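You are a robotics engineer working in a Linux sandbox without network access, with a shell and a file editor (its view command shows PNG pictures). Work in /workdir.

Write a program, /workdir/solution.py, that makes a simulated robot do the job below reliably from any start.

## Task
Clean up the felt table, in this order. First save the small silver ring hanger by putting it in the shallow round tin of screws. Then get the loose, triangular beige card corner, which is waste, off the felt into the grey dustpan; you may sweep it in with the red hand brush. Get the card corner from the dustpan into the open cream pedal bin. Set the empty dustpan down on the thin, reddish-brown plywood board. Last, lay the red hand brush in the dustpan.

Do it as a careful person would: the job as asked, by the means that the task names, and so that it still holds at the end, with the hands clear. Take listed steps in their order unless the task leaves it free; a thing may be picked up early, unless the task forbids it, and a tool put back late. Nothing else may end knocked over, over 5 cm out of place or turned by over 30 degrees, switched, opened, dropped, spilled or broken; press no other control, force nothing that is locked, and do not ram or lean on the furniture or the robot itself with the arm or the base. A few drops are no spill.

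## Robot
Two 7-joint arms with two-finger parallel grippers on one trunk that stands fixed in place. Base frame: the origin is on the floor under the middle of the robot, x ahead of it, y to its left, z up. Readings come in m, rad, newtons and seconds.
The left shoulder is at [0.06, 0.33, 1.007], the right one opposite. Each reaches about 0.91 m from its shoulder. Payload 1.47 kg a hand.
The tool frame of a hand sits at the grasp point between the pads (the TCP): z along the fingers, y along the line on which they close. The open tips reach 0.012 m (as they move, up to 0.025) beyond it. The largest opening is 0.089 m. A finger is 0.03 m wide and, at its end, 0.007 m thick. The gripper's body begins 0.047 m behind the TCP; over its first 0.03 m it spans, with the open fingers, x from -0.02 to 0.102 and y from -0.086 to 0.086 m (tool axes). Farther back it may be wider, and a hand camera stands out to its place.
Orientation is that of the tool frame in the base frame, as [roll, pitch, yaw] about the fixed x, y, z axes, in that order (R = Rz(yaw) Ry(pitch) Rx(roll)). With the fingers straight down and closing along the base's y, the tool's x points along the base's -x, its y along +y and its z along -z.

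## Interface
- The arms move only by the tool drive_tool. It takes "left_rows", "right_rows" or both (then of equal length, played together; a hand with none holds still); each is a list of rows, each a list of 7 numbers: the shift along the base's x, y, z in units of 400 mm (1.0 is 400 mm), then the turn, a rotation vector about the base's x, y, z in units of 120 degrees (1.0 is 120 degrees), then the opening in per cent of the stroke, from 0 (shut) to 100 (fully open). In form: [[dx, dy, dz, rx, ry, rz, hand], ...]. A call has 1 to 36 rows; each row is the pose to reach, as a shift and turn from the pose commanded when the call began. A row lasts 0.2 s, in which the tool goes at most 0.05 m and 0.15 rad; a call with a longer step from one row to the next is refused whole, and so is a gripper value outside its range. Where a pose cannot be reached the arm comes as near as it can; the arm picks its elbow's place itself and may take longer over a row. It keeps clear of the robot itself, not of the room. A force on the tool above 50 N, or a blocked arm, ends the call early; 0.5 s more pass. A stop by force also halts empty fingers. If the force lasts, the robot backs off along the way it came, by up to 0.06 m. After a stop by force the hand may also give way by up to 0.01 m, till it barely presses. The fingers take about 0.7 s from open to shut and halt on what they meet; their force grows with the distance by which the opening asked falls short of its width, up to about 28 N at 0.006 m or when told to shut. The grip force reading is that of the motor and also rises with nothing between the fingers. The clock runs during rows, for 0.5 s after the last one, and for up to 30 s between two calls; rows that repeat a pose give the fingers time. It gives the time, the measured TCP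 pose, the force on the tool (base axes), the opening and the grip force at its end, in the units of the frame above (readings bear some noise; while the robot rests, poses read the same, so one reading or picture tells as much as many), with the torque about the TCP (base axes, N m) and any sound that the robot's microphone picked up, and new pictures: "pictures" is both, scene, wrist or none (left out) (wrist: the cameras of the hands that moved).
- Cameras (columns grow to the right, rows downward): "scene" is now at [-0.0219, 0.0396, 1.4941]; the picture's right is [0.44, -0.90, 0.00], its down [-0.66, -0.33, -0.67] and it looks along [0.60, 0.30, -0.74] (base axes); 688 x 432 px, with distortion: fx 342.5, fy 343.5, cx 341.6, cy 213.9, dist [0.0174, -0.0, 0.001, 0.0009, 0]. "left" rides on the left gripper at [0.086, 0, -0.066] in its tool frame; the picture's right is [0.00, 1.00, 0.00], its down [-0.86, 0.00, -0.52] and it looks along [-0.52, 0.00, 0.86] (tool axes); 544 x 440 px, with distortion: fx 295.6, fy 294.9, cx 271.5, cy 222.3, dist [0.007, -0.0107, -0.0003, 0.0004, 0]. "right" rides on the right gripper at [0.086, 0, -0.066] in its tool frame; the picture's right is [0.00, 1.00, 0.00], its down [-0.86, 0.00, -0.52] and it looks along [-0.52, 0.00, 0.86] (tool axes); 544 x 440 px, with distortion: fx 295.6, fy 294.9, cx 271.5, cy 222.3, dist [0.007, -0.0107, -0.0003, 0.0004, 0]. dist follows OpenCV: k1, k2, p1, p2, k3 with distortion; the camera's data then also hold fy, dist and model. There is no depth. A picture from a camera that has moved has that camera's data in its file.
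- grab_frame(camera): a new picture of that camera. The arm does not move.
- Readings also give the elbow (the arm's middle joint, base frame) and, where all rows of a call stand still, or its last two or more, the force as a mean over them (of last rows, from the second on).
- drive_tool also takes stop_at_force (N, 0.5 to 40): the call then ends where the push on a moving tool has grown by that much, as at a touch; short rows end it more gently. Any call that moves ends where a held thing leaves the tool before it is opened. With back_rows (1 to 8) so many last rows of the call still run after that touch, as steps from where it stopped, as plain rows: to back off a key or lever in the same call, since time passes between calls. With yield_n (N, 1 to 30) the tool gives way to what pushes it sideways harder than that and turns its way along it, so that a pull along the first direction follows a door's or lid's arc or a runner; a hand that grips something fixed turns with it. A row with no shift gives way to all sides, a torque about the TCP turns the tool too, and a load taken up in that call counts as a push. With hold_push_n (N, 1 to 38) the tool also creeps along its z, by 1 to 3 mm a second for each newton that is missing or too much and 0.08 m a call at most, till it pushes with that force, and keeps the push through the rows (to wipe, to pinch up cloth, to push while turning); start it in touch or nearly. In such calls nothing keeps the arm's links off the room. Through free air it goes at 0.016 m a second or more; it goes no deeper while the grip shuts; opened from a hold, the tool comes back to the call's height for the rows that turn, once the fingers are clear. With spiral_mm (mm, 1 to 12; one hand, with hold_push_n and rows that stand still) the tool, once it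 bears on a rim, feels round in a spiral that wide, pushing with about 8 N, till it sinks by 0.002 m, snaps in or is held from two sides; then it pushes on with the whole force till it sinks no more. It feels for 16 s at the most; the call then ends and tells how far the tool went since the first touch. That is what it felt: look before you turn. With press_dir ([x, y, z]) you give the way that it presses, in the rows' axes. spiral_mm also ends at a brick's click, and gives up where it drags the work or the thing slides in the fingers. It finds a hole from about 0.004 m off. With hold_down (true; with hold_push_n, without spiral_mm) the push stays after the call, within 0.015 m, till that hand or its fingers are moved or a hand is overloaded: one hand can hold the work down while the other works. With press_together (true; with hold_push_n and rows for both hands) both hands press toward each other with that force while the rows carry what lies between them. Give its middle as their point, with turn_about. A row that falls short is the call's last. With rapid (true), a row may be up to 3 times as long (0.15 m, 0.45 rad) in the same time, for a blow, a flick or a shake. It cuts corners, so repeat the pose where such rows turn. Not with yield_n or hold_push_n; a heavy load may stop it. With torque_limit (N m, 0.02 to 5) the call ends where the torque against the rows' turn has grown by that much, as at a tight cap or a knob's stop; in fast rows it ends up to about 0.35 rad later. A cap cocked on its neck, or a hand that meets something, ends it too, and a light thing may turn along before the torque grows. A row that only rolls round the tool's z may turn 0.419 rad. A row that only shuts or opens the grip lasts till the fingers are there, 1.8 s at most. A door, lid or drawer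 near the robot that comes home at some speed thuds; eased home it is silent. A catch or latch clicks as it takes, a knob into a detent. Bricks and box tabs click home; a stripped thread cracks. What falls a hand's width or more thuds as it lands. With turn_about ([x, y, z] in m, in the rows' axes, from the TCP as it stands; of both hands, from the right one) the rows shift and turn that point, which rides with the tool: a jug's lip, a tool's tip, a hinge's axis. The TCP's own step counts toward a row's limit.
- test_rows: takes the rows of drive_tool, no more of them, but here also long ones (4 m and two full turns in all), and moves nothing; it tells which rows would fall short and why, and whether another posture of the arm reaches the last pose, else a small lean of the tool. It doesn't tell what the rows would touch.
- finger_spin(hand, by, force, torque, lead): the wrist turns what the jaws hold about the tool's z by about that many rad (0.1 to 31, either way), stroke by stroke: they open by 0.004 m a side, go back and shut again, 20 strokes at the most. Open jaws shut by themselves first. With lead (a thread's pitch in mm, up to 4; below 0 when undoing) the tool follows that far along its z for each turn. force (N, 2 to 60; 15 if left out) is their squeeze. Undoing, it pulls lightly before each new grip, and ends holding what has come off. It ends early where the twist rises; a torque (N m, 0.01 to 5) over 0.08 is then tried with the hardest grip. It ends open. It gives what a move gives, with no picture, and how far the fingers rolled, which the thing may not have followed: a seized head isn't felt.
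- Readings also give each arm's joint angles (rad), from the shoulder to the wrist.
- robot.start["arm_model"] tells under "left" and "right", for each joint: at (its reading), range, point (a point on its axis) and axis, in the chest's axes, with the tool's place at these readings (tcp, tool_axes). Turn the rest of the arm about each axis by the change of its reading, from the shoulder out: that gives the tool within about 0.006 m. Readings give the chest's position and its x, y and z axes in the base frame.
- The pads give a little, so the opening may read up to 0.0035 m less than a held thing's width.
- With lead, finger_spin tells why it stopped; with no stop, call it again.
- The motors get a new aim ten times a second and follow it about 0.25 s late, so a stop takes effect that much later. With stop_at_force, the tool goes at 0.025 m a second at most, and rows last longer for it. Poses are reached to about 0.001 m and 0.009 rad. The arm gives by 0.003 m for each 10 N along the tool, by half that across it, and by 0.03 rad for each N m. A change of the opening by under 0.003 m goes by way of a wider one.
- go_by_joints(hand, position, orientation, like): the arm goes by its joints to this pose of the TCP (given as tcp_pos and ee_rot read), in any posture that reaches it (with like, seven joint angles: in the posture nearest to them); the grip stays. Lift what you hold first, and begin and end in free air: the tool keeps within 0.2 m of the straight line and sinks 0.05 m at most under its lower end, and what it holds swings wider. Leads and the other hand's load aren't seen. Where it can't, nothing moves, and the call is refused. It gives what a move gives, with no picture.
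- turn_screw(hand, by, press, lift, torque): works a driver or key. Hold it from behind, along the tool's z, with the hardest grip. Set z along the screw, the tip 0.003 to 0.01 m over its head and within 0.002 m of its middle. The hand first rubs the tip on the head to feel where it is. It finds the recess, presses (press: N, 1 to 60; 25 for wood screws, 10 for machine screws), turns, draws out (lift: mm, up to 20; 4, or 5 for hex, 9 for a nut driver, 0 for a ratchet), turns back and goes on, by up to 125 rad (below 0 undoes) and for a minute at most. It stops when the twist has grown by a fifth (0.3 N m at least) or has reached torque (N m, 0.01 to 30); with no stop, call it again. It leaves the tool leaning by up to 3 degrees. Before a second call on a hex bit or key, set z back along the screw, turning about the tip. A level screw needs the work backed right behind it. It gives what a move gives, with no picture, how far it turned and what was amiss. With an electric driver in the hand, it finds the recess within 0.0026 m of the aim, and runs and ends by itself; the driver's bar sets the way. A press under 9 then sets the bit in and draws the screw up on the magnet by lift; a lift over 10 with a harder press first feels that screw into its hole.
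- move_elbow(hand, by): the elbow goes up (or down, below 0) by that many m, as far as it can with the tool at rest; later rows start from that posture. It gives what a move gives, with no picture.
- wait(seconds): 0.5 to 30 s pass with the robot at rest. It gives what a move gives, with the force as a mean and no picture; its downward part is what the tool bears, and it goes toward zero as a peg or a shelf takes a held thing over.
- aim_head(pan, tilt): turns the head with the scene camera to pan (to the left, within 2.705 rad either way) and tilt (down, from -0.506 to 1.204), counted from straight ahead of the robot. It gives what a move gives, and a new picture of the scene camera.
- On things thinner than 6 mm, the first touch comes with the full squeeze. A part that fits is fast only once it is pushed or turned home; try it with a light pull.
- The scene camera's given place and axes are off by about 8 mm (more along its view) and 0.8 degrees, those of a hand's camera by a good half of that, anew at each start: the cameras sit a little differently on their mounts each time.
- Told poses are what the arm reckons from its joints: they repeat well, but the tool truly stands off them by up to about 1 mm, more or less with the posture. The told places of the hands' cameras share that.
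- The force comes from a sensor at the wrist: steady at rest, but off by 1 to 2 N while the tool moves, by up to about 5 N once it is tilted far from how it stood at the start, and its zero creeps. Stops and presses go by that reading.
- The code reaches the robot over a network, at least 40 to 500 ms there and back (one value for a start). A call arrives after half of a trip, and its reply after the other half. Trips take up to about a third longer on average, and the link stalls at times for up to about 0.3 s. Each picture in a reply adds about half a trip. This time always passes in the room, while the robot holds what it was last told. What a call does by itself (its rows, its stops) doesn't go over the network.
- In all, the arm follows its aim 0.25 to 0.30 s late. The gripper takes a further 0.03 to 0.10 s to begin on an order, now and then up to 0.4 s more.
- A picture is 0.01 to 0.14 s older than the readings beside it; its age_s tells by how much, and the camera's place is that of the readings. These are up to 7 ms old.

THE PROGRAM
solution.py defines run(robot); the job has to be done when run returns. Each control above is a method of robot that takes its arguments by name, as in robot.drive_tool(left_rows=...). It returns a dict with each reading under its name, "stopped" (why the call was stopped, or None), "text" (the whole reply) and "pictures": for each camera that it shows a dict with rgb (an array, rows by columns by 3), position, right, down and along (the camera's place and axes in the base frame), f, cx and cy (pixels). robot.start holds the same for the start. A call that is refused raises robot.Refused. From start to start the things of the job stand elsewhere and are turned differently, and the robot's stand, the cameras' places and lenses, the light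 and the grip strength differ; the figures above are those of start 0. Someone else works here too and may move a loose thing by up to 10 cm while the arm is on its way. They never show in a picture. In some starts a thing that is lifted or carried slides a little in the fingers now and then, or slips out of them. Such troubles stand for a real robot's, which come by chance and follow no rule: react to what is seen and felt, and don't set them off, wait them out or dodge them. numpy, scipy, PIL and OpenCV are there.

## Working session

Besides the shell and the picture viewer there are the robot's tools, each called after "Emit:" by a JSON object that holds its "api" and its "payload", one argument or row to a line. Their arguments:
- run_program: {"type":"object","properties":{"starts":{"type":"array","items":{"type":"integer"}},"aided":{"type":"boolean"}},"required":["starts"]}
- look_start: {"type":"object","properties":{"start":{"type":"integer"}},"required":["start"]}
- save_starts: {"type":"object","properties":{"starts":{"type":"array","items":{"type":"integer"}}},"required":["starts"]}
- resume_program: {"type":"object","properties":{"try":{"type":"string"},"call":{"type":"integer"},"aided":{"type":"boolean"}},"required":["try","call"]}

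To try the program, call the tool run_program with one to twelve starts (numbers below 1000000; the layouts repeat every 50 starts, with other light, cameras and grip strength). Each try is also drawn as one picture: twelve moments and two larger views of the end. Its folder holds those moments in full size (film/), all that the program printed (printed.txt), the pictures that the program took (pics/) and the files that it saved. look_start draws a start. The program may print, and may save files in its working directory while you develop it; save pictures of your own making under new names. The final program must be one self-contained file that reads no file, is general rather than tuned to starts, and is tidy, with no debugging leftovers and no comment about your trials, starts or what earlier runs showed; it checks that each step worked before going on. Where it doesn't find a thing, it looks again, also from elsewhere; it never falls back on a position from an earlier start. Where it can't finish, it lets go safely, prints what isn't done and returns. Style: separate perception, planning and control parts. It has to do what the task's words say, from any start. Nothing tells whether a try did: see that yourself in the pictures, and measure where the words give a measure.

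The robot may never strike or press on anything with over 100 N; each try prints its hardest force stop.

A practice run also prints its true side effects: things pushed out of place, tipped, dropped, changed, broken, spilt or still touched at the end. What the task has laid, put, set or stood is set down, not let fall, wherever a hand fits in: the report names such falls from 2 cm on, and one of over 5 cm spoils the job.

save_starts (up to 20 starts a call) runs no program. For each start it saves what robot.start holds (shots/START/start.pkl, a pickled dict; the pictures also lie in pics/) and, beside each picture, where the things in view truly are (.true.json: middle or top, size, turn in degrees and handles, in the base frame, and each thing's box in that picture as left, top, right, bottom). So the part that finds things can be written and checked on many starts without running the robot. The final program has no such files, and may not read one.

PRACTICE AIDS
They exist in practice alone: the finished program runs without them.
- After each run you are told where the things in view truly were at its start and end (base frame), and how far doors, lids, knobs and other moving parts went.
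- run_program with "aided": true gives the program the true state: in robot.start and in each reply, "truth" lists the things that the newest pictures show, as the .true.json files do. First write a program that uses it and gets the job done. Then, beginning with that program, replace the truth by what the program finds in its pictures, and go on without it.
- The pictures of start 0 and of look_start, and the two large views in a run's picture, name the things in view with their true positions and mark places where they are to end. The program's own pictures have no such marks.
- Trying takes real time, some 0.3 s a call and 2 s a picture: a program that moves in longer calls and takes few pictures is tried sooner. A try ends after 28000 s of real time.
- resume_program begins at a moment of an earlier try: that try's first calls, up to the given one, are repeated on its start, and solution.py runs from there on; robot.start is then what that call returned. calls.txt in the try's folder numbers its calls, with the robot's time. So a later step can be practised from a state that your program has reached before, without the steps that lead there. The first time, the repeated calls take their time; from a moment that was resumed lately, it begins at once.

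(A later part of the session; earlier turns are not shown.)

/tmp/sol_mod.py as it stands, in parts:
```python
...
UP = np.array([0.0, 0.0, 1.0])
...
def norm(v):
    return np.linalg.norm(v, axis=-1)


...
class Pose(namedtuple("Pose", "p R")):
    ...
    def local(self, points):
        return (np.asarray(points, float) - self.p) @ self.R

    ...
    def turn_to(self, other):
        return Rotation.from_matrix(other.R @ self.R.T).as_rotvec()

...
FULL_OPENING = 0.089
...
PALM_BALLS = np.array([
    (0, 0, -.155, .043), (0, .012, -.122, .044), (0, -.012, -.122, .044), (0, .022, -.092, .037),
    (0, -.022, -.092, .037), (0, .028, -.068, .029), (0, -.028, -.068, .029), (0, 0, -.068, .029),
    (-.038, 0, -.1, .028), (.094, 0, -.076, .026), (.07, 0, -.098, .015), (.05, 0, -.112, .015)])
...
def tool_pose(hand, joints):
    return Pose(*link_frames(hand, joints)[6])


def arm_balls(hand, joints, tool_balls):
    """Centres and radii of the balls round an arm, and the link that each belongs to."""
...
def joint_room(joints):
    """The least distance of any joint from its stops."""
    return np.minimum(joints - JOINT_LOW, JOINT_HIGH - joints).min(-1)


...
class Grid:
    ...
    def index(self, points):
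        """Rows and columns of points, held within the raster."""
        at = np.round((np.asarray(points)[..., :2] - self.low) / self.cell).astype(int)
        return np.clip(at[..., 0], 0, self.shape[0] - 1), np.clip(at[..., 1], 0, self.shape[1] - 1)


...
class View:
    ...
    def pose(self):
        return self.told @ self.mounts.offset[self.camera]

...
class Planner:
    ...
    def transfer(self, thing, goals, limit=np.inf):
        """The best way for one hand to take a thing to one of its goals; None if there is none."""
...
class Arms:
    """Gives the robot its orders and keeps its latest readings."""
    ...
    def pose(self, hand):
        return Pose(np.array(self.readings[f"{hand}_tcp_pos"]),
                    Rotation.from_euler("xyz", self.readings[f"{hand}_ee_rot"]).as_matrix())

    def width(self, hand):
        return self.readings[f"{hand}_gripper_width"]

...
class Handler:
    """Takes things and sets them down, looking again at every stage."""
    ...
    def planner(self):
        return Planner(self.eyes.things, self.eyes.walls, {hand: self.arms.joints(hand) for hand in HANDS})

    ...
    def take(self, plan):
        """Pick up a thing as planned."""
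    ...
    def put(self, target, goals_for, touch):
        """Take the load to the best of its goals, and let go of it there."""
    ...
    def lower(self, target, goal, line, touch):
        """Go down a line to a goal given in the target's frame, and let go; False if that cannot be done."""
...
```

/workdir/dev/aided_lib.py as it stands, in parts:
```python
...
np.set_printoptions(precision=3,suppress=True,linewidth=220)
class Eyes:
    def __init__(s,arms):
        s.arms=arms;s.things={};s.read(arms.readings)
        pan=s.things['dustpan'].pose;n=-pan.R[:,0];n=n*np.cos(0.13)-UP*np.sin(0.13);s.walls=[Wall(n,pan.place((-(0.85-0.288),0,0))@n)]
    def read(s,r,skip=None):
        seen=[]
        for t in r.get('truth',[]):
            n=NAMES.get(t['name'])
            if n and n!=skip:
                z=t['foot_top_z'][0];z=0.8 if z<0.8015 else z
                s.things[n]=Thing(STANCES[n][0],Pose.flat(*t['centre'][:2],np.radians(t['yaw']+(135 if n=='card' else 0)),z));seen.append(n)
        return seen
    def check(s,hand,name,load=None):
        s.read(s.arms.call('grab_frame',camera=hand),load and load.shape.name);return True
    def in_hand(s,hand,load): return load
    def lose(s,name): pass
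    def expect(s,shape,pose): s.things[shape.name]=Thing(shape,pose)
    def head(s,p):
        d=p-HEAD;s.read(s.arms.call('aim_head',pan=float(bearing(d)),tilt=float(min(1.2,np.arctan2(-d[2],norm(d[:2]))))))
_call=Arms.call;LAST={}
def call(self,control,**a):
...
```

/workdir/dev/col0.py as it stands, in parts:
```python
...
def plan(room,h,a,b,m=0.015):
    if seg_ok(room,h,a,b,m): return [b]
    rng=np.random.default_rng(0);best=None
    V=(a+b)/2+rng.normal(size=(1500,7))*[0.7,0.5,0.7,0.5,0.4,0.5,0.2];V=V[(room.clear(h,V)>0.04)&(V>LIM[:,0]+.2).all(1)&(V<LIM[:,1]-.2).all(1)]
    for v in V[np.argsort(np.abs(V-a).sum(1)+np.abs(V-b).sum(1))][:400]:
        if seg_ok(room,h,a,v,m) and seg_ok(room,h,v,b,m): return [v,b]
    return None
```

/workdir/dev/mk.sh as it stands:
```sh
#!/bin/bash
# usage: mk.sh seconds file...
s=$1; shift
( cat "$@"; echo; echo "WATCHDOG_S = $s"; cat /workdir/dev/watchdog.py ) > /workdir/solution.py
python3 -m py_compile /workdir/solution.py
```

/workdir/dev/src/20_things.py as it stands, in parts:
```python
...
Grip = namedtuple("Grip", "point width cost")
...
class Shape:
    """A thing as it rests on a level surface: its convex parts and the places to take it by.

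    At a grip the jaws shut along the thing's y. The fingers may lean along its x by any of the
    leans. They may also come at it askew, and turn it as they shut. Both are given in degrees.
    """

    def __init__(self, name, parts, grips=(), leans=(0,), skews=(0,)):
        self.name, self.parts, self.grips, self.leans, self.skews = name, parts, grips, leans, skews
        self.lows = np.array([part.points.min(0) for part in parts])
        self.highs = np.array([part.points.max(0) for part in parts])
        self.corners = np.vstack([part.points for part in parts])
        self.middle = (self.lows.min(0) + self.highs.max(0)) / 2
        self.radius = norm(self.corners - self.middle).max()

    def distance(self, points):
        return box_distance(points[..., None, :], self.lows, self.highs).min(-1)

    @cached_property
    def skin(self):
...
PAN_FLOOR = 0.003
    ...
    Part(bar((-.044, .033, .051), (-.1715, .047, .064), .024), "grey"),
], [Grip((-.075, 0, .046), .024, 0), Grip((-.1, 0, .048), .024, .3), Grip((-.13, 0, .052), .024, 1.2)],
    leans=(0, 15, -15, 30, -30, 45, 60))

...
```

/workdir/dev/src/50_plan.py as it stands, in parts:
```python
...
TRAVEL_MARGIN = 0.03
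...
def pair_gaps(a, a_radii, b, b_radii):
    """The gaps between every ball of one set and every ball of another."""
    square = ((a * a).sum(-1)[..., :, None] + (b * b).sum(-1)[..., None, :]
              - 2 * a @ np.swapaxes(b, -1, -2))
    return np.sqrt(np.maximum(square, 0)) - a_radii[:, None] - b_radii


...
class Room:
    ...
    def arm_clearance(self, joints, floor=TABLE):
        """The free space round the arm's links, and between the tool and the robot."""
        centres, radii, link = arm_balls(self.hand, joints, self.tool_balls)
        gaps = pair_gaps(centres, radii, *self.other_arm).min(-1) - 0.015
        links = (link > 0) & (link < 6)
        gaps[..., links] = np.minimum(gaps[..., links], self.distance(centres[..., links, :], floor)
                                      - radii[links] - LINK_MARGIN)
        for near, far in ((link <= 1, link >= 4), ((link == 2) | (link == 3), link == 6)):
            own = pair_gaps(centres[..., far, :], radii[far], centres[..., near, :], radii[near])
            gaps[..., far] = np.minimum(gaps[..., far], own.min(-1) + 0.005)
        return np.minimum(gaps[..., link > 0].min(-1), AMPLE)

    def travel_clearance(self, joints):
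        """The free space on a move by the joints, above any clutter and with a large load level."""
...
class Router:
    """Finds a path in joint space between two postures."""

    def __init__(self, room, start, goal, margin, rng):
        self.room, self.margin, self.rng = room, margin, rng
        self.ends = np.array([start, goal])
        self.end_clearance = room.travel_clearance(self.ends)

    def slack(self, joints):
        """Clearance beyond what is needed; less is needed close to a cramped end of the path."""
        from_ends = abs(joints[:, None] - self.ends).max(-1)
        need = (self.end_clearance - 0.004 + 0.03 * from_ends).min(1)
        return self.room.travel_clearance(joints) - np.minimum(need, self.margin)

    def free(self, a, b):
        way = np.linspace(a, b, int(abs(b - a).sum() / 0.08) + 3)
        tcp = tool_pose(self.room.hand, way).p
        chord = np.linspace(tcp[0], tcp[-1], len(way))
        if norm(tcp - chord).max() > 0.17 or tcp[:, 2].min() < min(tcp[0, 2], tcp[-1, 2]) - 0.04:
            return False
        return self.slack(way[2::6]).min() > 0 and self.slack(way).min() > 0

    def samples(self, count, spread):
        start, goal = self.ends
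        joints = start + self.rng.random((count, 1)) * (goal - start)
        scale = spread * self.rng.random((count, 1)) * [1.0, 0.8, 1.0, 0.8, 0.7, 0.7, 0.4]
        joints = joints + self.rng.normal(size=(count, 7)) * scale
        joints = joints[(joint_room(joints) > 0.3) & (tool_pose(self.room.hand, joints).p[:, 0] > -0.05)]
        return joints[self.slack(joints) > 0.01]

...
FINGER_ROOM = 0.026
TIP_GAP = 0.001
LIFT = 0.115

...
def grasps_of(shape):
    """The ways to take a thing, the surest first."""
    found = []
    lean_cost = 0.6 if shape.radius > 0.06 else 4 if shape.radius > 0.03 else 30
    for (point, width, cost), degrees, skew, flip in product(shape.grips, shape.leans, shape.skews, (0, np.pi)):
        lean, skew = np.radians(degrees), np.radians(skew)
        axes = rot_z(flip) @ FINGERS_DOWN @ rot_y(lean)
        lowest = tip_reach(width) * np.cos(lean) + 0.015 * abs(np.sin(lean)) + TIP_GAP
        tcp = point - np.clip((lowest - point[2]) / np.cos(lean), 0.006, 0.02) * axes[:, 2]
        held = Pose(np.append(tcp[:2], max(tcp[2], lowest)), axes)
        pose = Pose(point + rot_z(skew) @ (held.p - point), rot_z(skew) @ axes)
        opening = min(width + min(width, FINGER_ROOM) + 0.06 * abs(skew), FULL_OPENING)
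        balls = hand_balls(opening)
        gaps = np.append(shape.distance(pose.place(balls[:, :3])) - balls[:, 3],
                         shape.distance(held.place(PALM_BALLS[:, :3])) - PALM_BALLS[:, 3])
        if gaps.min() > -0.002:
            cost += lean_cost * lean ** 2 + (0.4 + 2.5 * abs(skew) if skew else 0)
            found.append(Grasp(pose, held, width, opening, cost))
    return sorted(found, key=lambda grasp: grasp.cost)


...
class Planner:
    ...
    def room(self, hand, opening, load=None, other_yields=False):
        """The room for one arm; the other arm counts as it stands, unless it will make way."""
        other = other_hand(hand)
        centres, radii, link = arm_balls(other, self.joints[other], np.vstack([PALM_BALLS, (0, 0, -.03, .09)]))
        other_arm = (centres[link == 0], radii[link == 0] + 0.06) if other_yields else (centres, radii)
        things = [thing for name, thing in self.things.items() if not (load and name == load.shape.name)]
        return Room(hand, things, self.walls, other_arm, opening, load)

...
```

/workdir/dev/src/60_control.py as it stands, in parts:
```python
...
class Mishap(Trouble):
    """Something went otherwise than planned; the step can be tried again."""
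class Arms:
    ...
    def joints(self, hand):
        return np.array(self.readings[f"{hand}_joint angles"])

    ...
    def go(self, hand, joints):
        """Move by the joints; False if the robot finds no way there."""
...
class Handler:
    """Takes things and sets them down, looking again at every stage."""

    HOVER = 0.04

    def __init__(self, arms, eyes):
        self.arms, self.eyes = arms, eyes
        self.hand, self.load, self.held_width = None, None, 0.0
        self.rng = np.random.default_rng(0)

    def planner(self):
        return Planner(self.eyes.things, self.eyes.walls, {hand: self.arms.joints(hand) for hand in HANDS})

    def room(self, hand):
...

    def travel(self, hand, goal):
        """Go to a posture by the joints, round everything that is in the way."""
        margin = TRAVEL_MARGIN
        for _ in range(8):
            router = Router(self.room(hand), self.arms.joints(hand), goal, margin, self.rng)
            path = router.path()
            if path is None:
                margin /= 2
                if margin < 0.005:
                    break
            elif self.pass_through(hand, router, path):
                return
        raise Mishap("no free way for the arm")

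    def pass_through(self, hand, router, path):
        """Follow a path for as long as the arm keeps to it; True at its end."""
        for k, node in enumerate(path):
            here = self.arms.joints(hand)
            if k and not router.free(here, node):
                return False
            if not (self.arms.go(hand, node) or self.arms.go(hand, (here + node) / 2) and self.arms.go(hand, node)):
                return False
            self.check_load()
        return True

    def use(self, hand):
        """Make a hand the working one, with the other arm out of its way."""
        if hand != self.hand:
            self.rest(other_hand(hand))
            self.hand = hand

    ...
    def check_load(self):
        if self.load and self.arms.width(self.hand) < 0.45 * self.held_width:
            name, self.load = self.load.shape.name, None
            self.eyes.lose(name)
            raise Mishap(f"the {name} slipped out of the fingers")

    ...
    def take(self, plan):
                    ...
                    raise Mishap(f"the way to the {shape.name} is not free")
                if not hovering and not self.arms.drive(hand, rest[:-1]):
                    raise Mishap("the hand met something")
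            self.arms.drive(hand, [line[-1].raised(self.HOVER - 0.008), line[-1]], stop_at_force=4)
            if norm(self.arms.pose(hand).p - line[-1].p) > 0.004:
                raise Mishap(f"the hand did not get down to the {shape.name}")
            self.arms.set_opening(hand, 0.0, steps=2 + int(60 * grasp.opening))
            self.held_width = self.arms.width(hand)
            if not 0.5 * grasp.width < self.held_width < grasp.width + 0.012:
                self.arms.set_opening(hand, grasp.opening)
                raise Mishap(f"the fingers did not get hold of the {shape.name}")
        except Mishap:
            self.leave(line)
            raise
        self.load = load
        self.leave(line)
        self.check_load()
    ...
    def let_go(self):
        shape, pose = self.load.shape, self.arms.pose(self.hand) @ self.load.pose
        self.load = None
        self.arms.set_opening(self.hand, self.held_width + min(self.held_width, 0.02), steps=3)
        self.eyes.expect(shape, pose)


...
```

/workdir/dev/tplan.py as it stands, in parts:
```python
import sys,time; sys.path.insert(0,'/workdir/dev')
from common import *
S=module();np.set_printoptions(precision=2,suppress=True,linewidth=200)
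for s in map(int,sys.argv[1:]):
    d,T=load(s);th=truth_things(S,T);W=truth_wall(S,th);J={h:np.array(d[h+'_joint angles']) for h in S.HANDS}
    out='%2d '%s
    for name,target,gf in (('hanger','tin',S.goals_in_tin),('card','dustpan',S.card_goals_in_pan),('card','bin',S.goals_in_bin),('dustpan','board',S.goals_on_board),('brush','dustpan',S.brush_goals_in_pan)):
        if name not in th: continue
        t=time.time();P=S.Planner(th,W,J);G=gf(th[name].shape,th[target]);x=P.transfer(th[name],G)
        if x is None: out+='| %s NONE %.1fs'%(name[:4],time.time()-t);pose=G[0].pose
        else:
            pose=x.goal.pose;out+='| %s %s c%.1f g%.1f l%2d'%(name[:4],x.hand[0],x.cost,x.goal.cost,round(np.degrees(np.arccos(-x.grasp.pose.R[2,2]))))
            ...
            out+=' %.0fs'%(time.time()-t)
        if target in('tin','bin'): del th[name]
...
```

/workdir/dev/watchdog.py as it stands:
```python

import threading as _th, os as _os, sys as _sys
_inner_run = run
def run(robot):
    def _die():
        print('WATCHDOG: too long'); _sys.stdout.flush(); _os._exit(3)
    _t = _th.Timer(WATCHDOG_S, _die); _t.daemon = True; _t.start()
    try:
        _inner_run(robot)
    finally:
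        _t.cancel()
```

View /workdir/view/a.png

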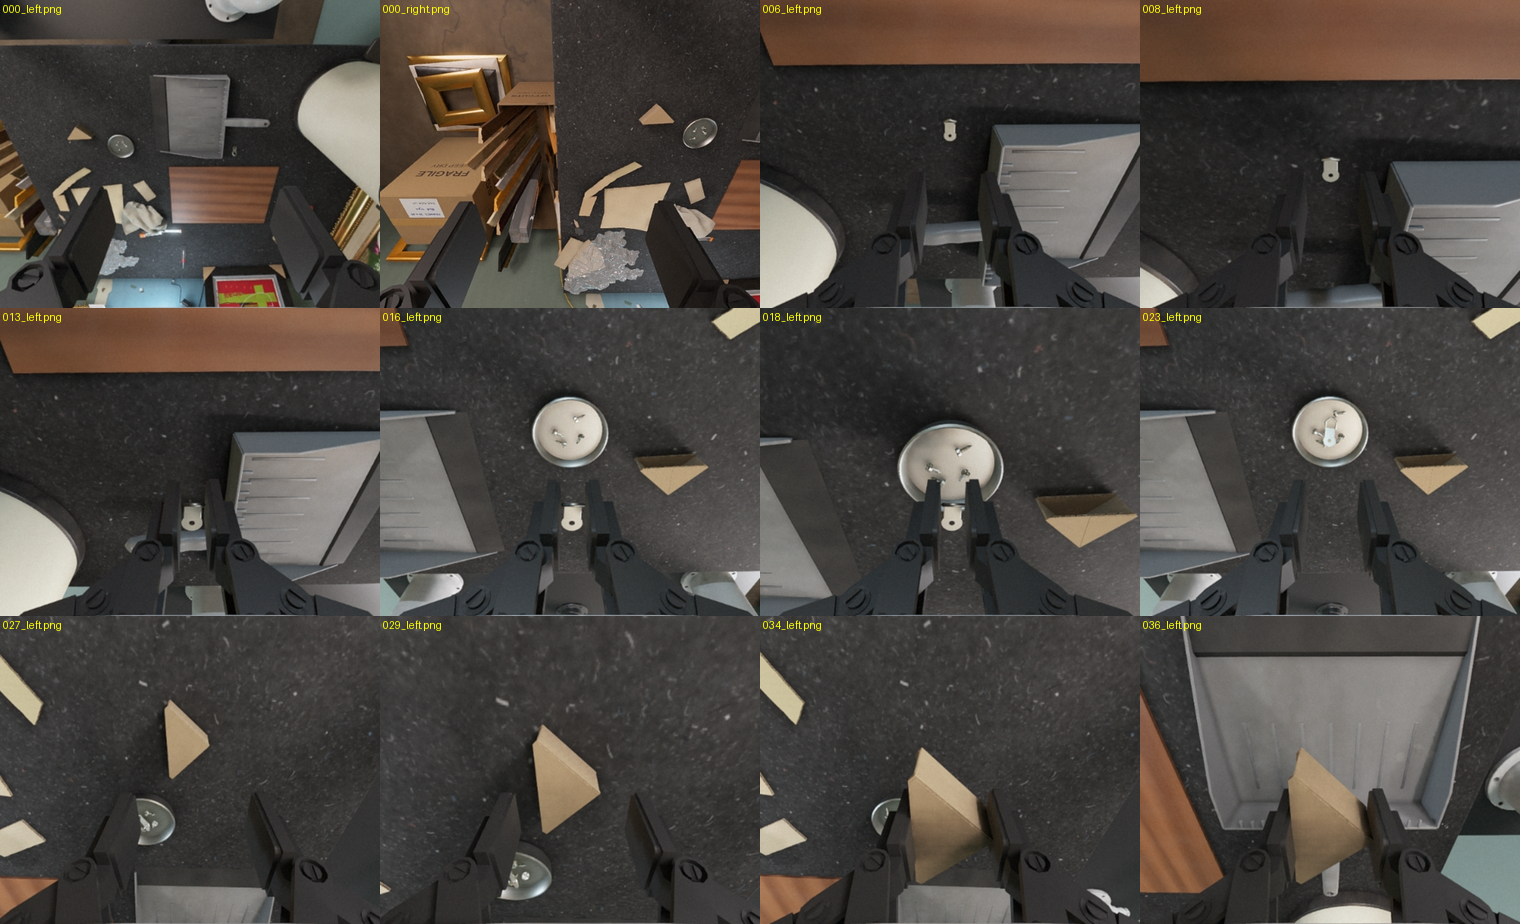

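View /workdir/view/b.png

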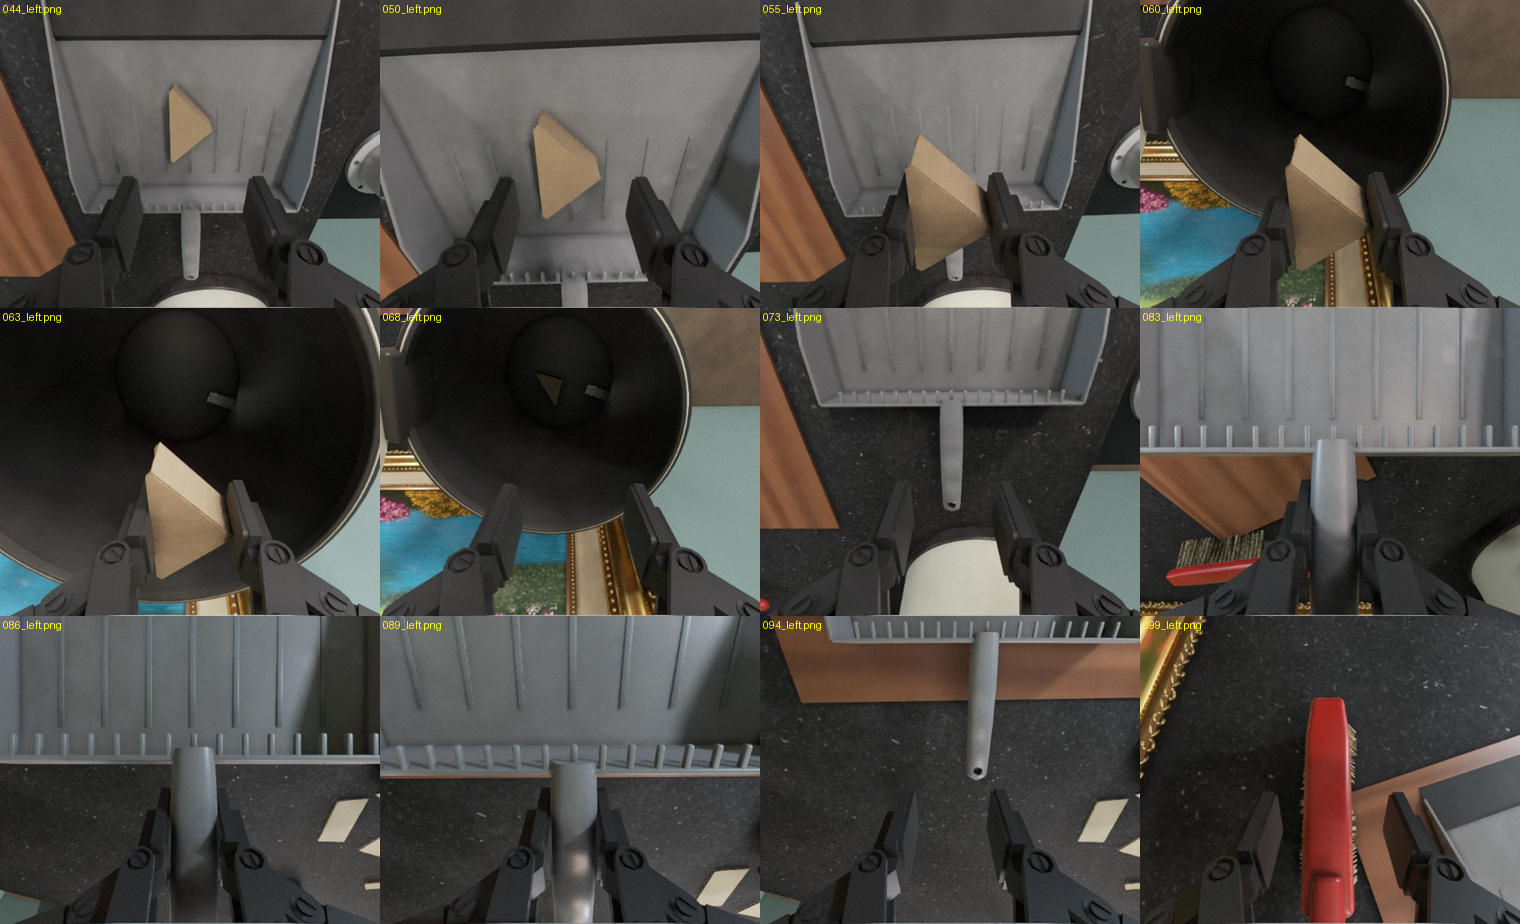

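```bash
cd /workdir && python3 - <<'EOF'
import re
def sub(f,a,b,n=1):
    s=open(f).read();assert s.count(a)>=1,(f,a);open(f,'w').write(s.replace(a,b) if n==0 else s.replace(a,b,n))
f='dev/src/20_things.py'
sub(f,'''    leans. They may also come at it askew, and turn it as they shut. Both are given in degrees.
    """

    def __init__(self, name, parts, grips=(), leans=(0,), skews=(0,)):
        self.name, self.parts, self.grips, self.leans, self.skews = name, parts, grips, leans, skews
''','''    leans. They may also come at it askew, and turn it as they shut. Both are given in degrees.
    The fingertips stay above the floor, a height in the thing's frame.
    """

    def __init__(self, name, parts, grips=(), leans=(0,), skews=(0,), floor=0.001):
        self.name, self.parts, self.grips, self.leans, self.skews = name, parts, grips, leans, skews
        self.floor = floor
''')
sub(f,'''], [Grip((-.075, 0, .046), .024, 0), Grip((-.1, 0, .048), .024, .3), Grip((-.13, 0, .052), .024, 1.2)],
    leans=(0, 15, -15, 30, -30, 45, 60))''','''], [Grip((.03, side * .1205, .026), .004, 0) for side in (-1, 1)],
    leans=(0, 15, -15, 30, -30, 45, -45), floor=PAN_FLOOR + 0.003)''')
f='dev/src/50_plan.py'
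sub(f,'TIP_GAP = 0.001\n','')
sub(f,'0.015 * abs(np.sin(lean)) + TIP_GAP','0.015 * abs(np.sin(lean)) + shape.floor')
sub(f,'opening = min(width + min(width, FINGER_ROOM) + 0.06 * abs(skew), FULL_OPENING)','opening = np.clip(width + min(width, FINGER_ROOM) + 0.06 * abs(skew), 0.03, FULL_OPENING)')
sub(f,'''    def __init__(self, room, start, goal, margin, rng):
        self.room, self.margin, self.rng = room, margin, rng
''','''    def __init__(self, room, start, goal, margin, barred, rng):
        self.room, self.margin, self.barred, self.rng = room, margin, barred, rng
''')
sub(f,'''        return self.room.travel_clearance(joints) - np.minimum(need, self.margin)
''','''        slack = self.room.travel_clearance(joints) - np.minimum(need, self.margin)
        for posture in self.barred:
            slack[abs(joints - posture).max(1) < np.minimum(0.4, from_ends.min(1))] = -1
        return slack
''')
sub(f,'''        tcp = tool_pose(self.room.hand, way).p
        chord = np.linspace(tcp[0], tcp[-1], len(way))
        if norm(tcp - chord).max() > 0.17 or tcp[:, 2].min() < min(tcp[0, 2], tcp[-1, 2]) - 0.04:
            return False
''','')
sub(f,"joints = joints[(joint_room(joints) > 0.3) & (tool_pose(self.room.hand, joints).p[:, 0] > -0.05)]",
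"tcp, axes = tool_pose(self.room.hand, joints)\n        joints = joints[(joint_room(joints) > 0.3) & (joints[:, 3] > 0.65) & (tcp[:, 0] > 0.05) & (axes[:, 2, 2] < 0)]")
sub(f,'gaps = pair_gaps(centres, radii, *self.other_arm).min(-1) - 0.015','gaps = pair_gaps(centres, radii, *self.other_arm).min(-1) - 0.05')
sub(f,'(centres[link == 0], radii[link == 0] + 0.06)','(centres[link == 0], radii[link == 0] + 0.03)')
f='dev/src/60_control.py'
s=open(f).read()
a=s.index('    def travel(self, hand, goal):');b=s.index('    def use(self, hand):')
s=s[:a]+'''    def travel(self, hand, goal):
        """Go to a posture by the joints, round everything that is in the way."""
        margin, barred = TRAVEL_MARGIN, []
        for _ in range(8):
            path = Router(self.room(hand), self.arms.joints(hand), goal, margin, barred, self.rng).path()
            if path is None:
                margin /= 2
                if margin < 0.005:
                    break
                continue
            stray = self.pass_through(hand, path)
            if stray is None:
                return
            barred.append(stray)
        raise Mishap("no free way for the arm")

    def pass_through(self, hand, path):
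        """Follow a path in short steps; gives the first posture that the arm did not take, if any."""
        for a, b in zip([self.arms.joints(hand), *path], path):
            for step in np.linspace(a, b, int(abs(b - a).max() / self.JOINT_STEP) + 2)[1:]:
                if not self.arms.go(hand, step):
                    return step
                self.check_load()
                meant, taken = arm_balls(hand, np.array([step, self.arms.joints(hand)]), PALM_BALLS)[0]
                if norm(meant - taken).max() > 0.025 and not np.allclose(step, path[-1]):
                    return step
        return None

'''+s[b:]
s=s.replace("    HOVER = 0.04\n","    HOVER = 0.04\n    JOINT_STEP = 0.5\n")
s=s.replace("if not 0.5 * grasp.width < self.held_width < grasp.width + 0.012:","if not 0.4 * grasp.width < self.held_width < grasp.width + 0.012:")
s=s.replace("self.held_width + min(self.held_width, 0.02), steps=3","self.held_width + np.clip(self.held_width, 0.015, 0.02), steps=3")
open(f,'w').write(s)
EOF
grep -n "np.append(shape.distance" -A3 dev/src/50_plan.py; (OMP_NUM_THREADS=1 timeout 500 python3 dev/tplan.py $(seq 0 19) > /tmp/p1.txt &  OMP_NUM_THREADS=1 timeout 500 python3 dev/tplan.py $(seq 20 39) > /tmp/p2.txt; wait); cat /tmp/p1.txt /tmp/p2.txt | awk -F'|' '{print $1,$5,"|",$6}'
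```

```text
197:        gaps = np.append(shape.distance(pose.place(balls[:, :3])) - balls[:, 3],
198-                         shape.distance(held.place(PALM_BALLS[:, :3])) - PALM_BALLS[:, 3])
199-        if gaps.min() > -0.002:
200-            cost += lean_cost * lean ** 2 + (0.4 + 2.5 * abs(skew) if skew else 0)
 0   dust l c2.2 g0.7 l30 1s |  brus NONE 0.3s
 1   dust l c0.4 g0.0 l 0 0s |  brus l c1.9 g0.3 l45 x0.03 s0 0s
 2   dust l c0.6 g0.0 l15 1s |  brus l c3.5 g0.5 l45 x0.04 s15 1s
 3   dust l c0.7 g0.0 l30 1s |  brus l c1.5 g0.3 l45 x0.04 s0 0s
 4   dust l c0.5 g0.0 l15 0s |  brus l c1.9 g0.3 l 0 x0.04 s0 1s
 5   dust l c0.5 g0.0 l 0 0s |  brus l c1.4 g0.3 l30 x0.03 s0 0s
 6   dust l c0.5 g0.0 l 0 0s |  brus l c1.3 g0.3 l30 x0.04 s0 1s
 7   dust l c0.5 g0.0 l15 1s |  brus l c2.2 g0.3 l15 x0.03 s0 1s
 8   dust l c0.6 g0.0 l 0 1s |  brus l c5.9 g0.5 l45 x0.11 s40 1s
 9   dust r c0.6 g0.0 l15 0s | 
10   dust l c0.4 g0.0 l 0 0s |  brus l c2.8 g0.6 l58 x0.12 s0 0s
11   dust l c0.4 g0.0 l 0 0s |  brus l c2.7 g0.3 l30 x0.03 s15 0s
12   dust l c0.3 g0.0 l 0 0s |  brus l c1.6 g0.3 l30 x0.07 s0 0s
13   dust l c0.6 g0.0 l15 1s |  brus l c2.7 g0.3 l30 x0.11 s0 2s
14   dust l c0.5 g0.0 l15 0s |  brus l c2.2 g0.5 l58 x0.08 s0 0s
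15   dust l c2.0 g0.7 l30 1s |  brus l c3.6 g0.6 l58 x0.12 s0 1s
16   dust l c0.3 g0.0 l 0 0s |  brus l c4.5 g0.3 l45 x-0.08 s40 1s
17   dust l c0.5 g0.0 l15 1s |  brus l c4.6 g0.3 l58 x0.08 s28 1s
18   dust l c0.4 g0.0 l 0 0s | 
19   dust l c0.3 g0.0 l 0 0s |  brus l c0.7 g0.3 l 0 x0.04 s0 0s
20   dust l c0.5 g0.0 l 0 0s |  brus l c0.7 g0.3 l 0 x0.04 s0 0s
21   dust l c0.4 g0.0 l 0 0s |  brus l c1.7 g0.3 l30 x0.07 s0 1s
22   dust l c0.6 g0.0 l30 1s |  brus l c1.3 g0.5 l15 x-0.04 s0 0s
23   dust l c0.5 g0.0 l 0 0s |  brus l c3.8 g0.3 l45 x0.04 s40 0s
24   dust l c0.4 g0.0 l 0 0s |  brus l c0.8 g0.3 l 0 x0.04 s0 0s
25   dust l c0.5 g0.0 l 0 0s |  brus l c1.4 g0.3 l15 x0.04 s0 1s
26   dust l c0.5 g0.0 l 0 0s |  brus l c4.6 g0.5 l45 x0.07 s40 1s
27   dust l c0.4 g0.0 l 0 0s |  brus l c5.2 g0.3 l45 x0.11 s40 0s
28   dust l c0.3 g0.0 l 0 0s |  brus l c0.9 g0.3 l 0 x0.04 s0 0s
29   dust l c0.4 g0.0 l 0 0s |  brus l c2.0 g0.3 l30 x-0.04 s0 1s
30   dust l c0.5 g0.0 l15 1s |  brus l c0.9 g0.3 l 0 x0.04 s0 0s
31   dust l c0.8 g0.0 l30 1s | 
32   dust l c0.4 g0.0 l 0 0s |  brus l c3.8 g0.3 l58 x0.08 s28 1s
33   dust l c0.3 g0.0 l 0 0s |  brus l c2.4 g0.3 l45 x-0.04 s0 0s
34   dust l c0.4 g0.0 l15 1s |  brus l c1.7 g0.6 l30 x0.07 s0 1s
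35   dust l c0.7 g0.0 l30 1s |  brus NONE 0.2s
36   dust l c0.4 g0.0 l 0 0s |  brus l c1.1 g0.3 l15 x0.03 s0 0s
37   dust l c0.5 g0.0 l15 0s |  brus l c1.9 g0.6 l30 x0.03 s0 0s
38   dust l c0.4 g0.0 l 0 0s |  brus l c3.9 g0.5 l58 x0.08 s15 1s
39   dust l c0.4 g0.0 l15 0s |  brus l c1.5 g0.5 l30 x0.03 s0 1s
```

```bash
cd /workdir && df -h . | tail -1; du -sh runs/009_start1; cat > dev/logger.py <<'EOF'

import pickle as _pk, builtins as _bi, time as _time
NAMES={'picture hanger':'hanger','screw tin':'tin','card corner':'card','dustpan':'dustpan','pedal bin':'bin','plywood backing board':'board','hand brush':'brush'}
np.set_printoptions(precision=3,suppress=True,linewidth=220)
_call=Arms.call;LAST={};PICS=[];CTX={};_LOG=[]
def note(*a):
    if not _LOG: _LOG.append(open('log.txt','w'))
    _bi.print(*a,file=_LOG[0],flush=True)
def print(*a,**k):
    note('>>',*a);_bi.print(*a,flush=True)
def keep(arms,r):
    for c,p in (r.get('pictures') or {}).items():
        H=CTX.get('H');load=H and H.load
        PICS.append(dict(camera=c,position=np.array(p['position']),along=np.array(p['along']),n=CTX.get('n',0),stage=CTX.get('stage'),truth=r.get('truth'),
            readings={k:v for k,v in arms.readings.items() if k.startswith(('left_','right_'))},
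            load=(H.hand,load.shape.name,load.pose.p,load.pose.R) if load else None))
        _pk.dump(PICS,open('pics.pkl','wb'))
def call(self,control,**a):
    if not PICS: keep(self,self.robot.start)
    CTX['n']=CTX.get('n',0)+1
    try: r=_call(self,control,**a)
    except self.robot.Refused as e: note('REFUSED',control,e,a.get('like'));raise
    keep(self,r)
    h=a.get('hand') or ('left' if 'left_rows' in a else 'right' if 'right_rows' in a else None);o='%3d %6.1f %s '%(CTX['n'],r.get('time',0),control[:5])
    if h: o+='%s p%s w%.4f F%s '%(h[0],self.pose(h).p,self.width(h),np.array(r[h+'_wrist_force']))
    if 'camera' in a: o+=a['camera']
    if 'like' in a and abs(self.joints(h)-a['like']).max()>.15: o+='dq%s '%(self.joints(h)-a['like']).round(2)
    if r.get('stopped'): o+='STOP '+r['stopped'][:110]
    snd=[l for l in r.get('text','').split('\n') if 'heard' in l.lower() or 'thud' in l.lower()]
    if snd: o+=' SOUND %s'%snd
    for t in r.get('truth') or []:
        n=NAMES.get(t['name'])
        if n:
            v=(*t['centre'],t['yaw'],t['tilt'])
            if n in LAST and (norm(np.array(v[:3])-LAST[n][:3])>0.002 or abs(v[3]-LAST[n][3])>1.5 or abs(v[4]-LAST[n][4])>1.5):
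                o+=' [%s %s'%(n,v)
                if h: o+=' rel%s'%self.pose(h).local(v[:3])
                o+=']';LAST[n]=v
            LAST.setdefault(n,v)
    note(o);return r
Arms.call=call
EOF
python3 - <<'EOF'
s=open('/workdir/dev/aided_lib.py').read()
s=s[s.index('class Eyes'):s.index('_call=Arms.call')]
s=s.replace("def head(s,p):","def head(s,p,up=0):").replace("np.arctan2(-d[2],norm(d[:2]))))","np.arctan2(-d[2],norm(d[:2]))-up))")
s=s.replace("load and load.shape.name);return True","load and load.shape.name)\n        if load and load.shape.name=='dustpan' or name=='bin': s.head(s.things[name].pose.p+(0.3*UP if name=='bin' else 0),0,load and load.shape.name)\n        return True")
s=s.replace("def head(s,p,up=0):","def head(s,p,up=0,skip=None):").replace("-up)))))","-up))),skip)") 
open('/workdir/dev/aided_lib.py','w').write(s)
print(s[-420:])
EOF
cat > dev/aided_run.py <<'EOF'
def run(robot):
    arms=Arms(robot);eyes=Eyes(arms);H=CTX['H']=Handler(arms,eyes);CTX['stage']='survey'
    eyes.head(eyes.things['bin'].pose.p+0.3*UP);eyes.head(eyes.things['tin'].pose.p,0.1)
    for name,target,gf,touch in (('hanger','tin',goals_in_tin,0),('card','dustpan',card_goals_in_pan,3),('card','bin',goals_in_bin,0),('dustpan','board',goals_on_board,6),('brush','dustpan',brush_goals_in_pan,6)):
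        for attempt in range(3):
            note('=====',name,target,attempt)
            try:
                if not H.load:
                    if name not in eyes.things: print('not seen');break
                    CTX['stage']=('look',name,target)
                    if target in('board',) or name=='brush': eyes.head(eyes.things[name].pose.p,0.1)
                    th=eyes.things[name];plan=H.planner().transfer(th,gf(th.shape,eyes.things[target]))
                    if not plan: print('no plan',name);break
                    note('plan',plan.hand,'%.1f'%plan.cost,plan.grasp.held.p,'lean %.0f skew %.0f'%(np.degrees(np.arccos(-plan.grasp.pose.R[2,2])),np.degrees(norm(plan.grasp.pose.turn_to(plan.grasp.held)))))
                    CTX['stage']=('take',name,target);H.take(plan);CTX['stage']=('held',name,target);eyes.check(H.hand,name,H.load)
                CTX['stage']=('put',name,target);H.put(target,gf,touch);CTX['stage']=('done',name,target);eyes.check(H.hand,name)
                if target in ('tin','bin'): eyes.things.pop(name,None)
                break
            except Mishap as e:
                print('MISHAP',name,e);CTX['stage']=('mishap',name,target);eyes.head(eyes.things[name].pose.p*[1,1,0]+0.8*UP)
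    CTX['stage']='end';eyes.head(eyes.things['board'].pose.p,0.1)
EOF
tail -3 dev/aided_lib.py
```

```text
/dev/vda        252G  1.8G   80G   3% /
16M	runs/009_start1
r name=='bin': s.head(s.things[name].pose.p+(0.3*UP if name=='bin' else 0),0,load and load.shape.name)
        return True
    def in_hand(s,hand,load): return load
    def lose(s,name): pass
    def expect(s,shape,pose): s.things[shape.name]=Thing(shape,pose)
    def head(s,p,up=0,skip=None):
        d=p-HEAD;s.read(s.arms.call('aim_head',pan=float(bearing(d)),tilt=float(min(1.2,np.arctan2(-d[2],norm(d[:2]))-up))))

    def expect(s,shape,pose): s.things[shape.name]=Thing(shape,pose)
    def head(s,p,up=0,skip=None):
        d=p-HEAD;s.read(s.arms.call('aim_head',pan=float(bearing(d)),tilt=float(min(1.2,np.arctan2(-d[2],norm(d[:2]))-up))))
```

```bash
cd /workdir && sed -i 's/norm(d\[:2\]))-up))))/norm(d[:2]))-up))),skip)/' dev/aided_lib.py && tail -1 dev/aided_lib.py && dev/mk.sh 2400 dev/src/{00_head,10_arm,20_things,50_plan,55_goals,60_control}.py dev/logger.py dev/aided_lib.py dev/aided_run.py
```

```text
        d=p-HEAD;s.read(s.arms.call('aim_head',pan=float(bearing(d)),tilt=float(min(1.2,np.arctan2(-d[2],norm(d[:2]))-up))),skip)
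```

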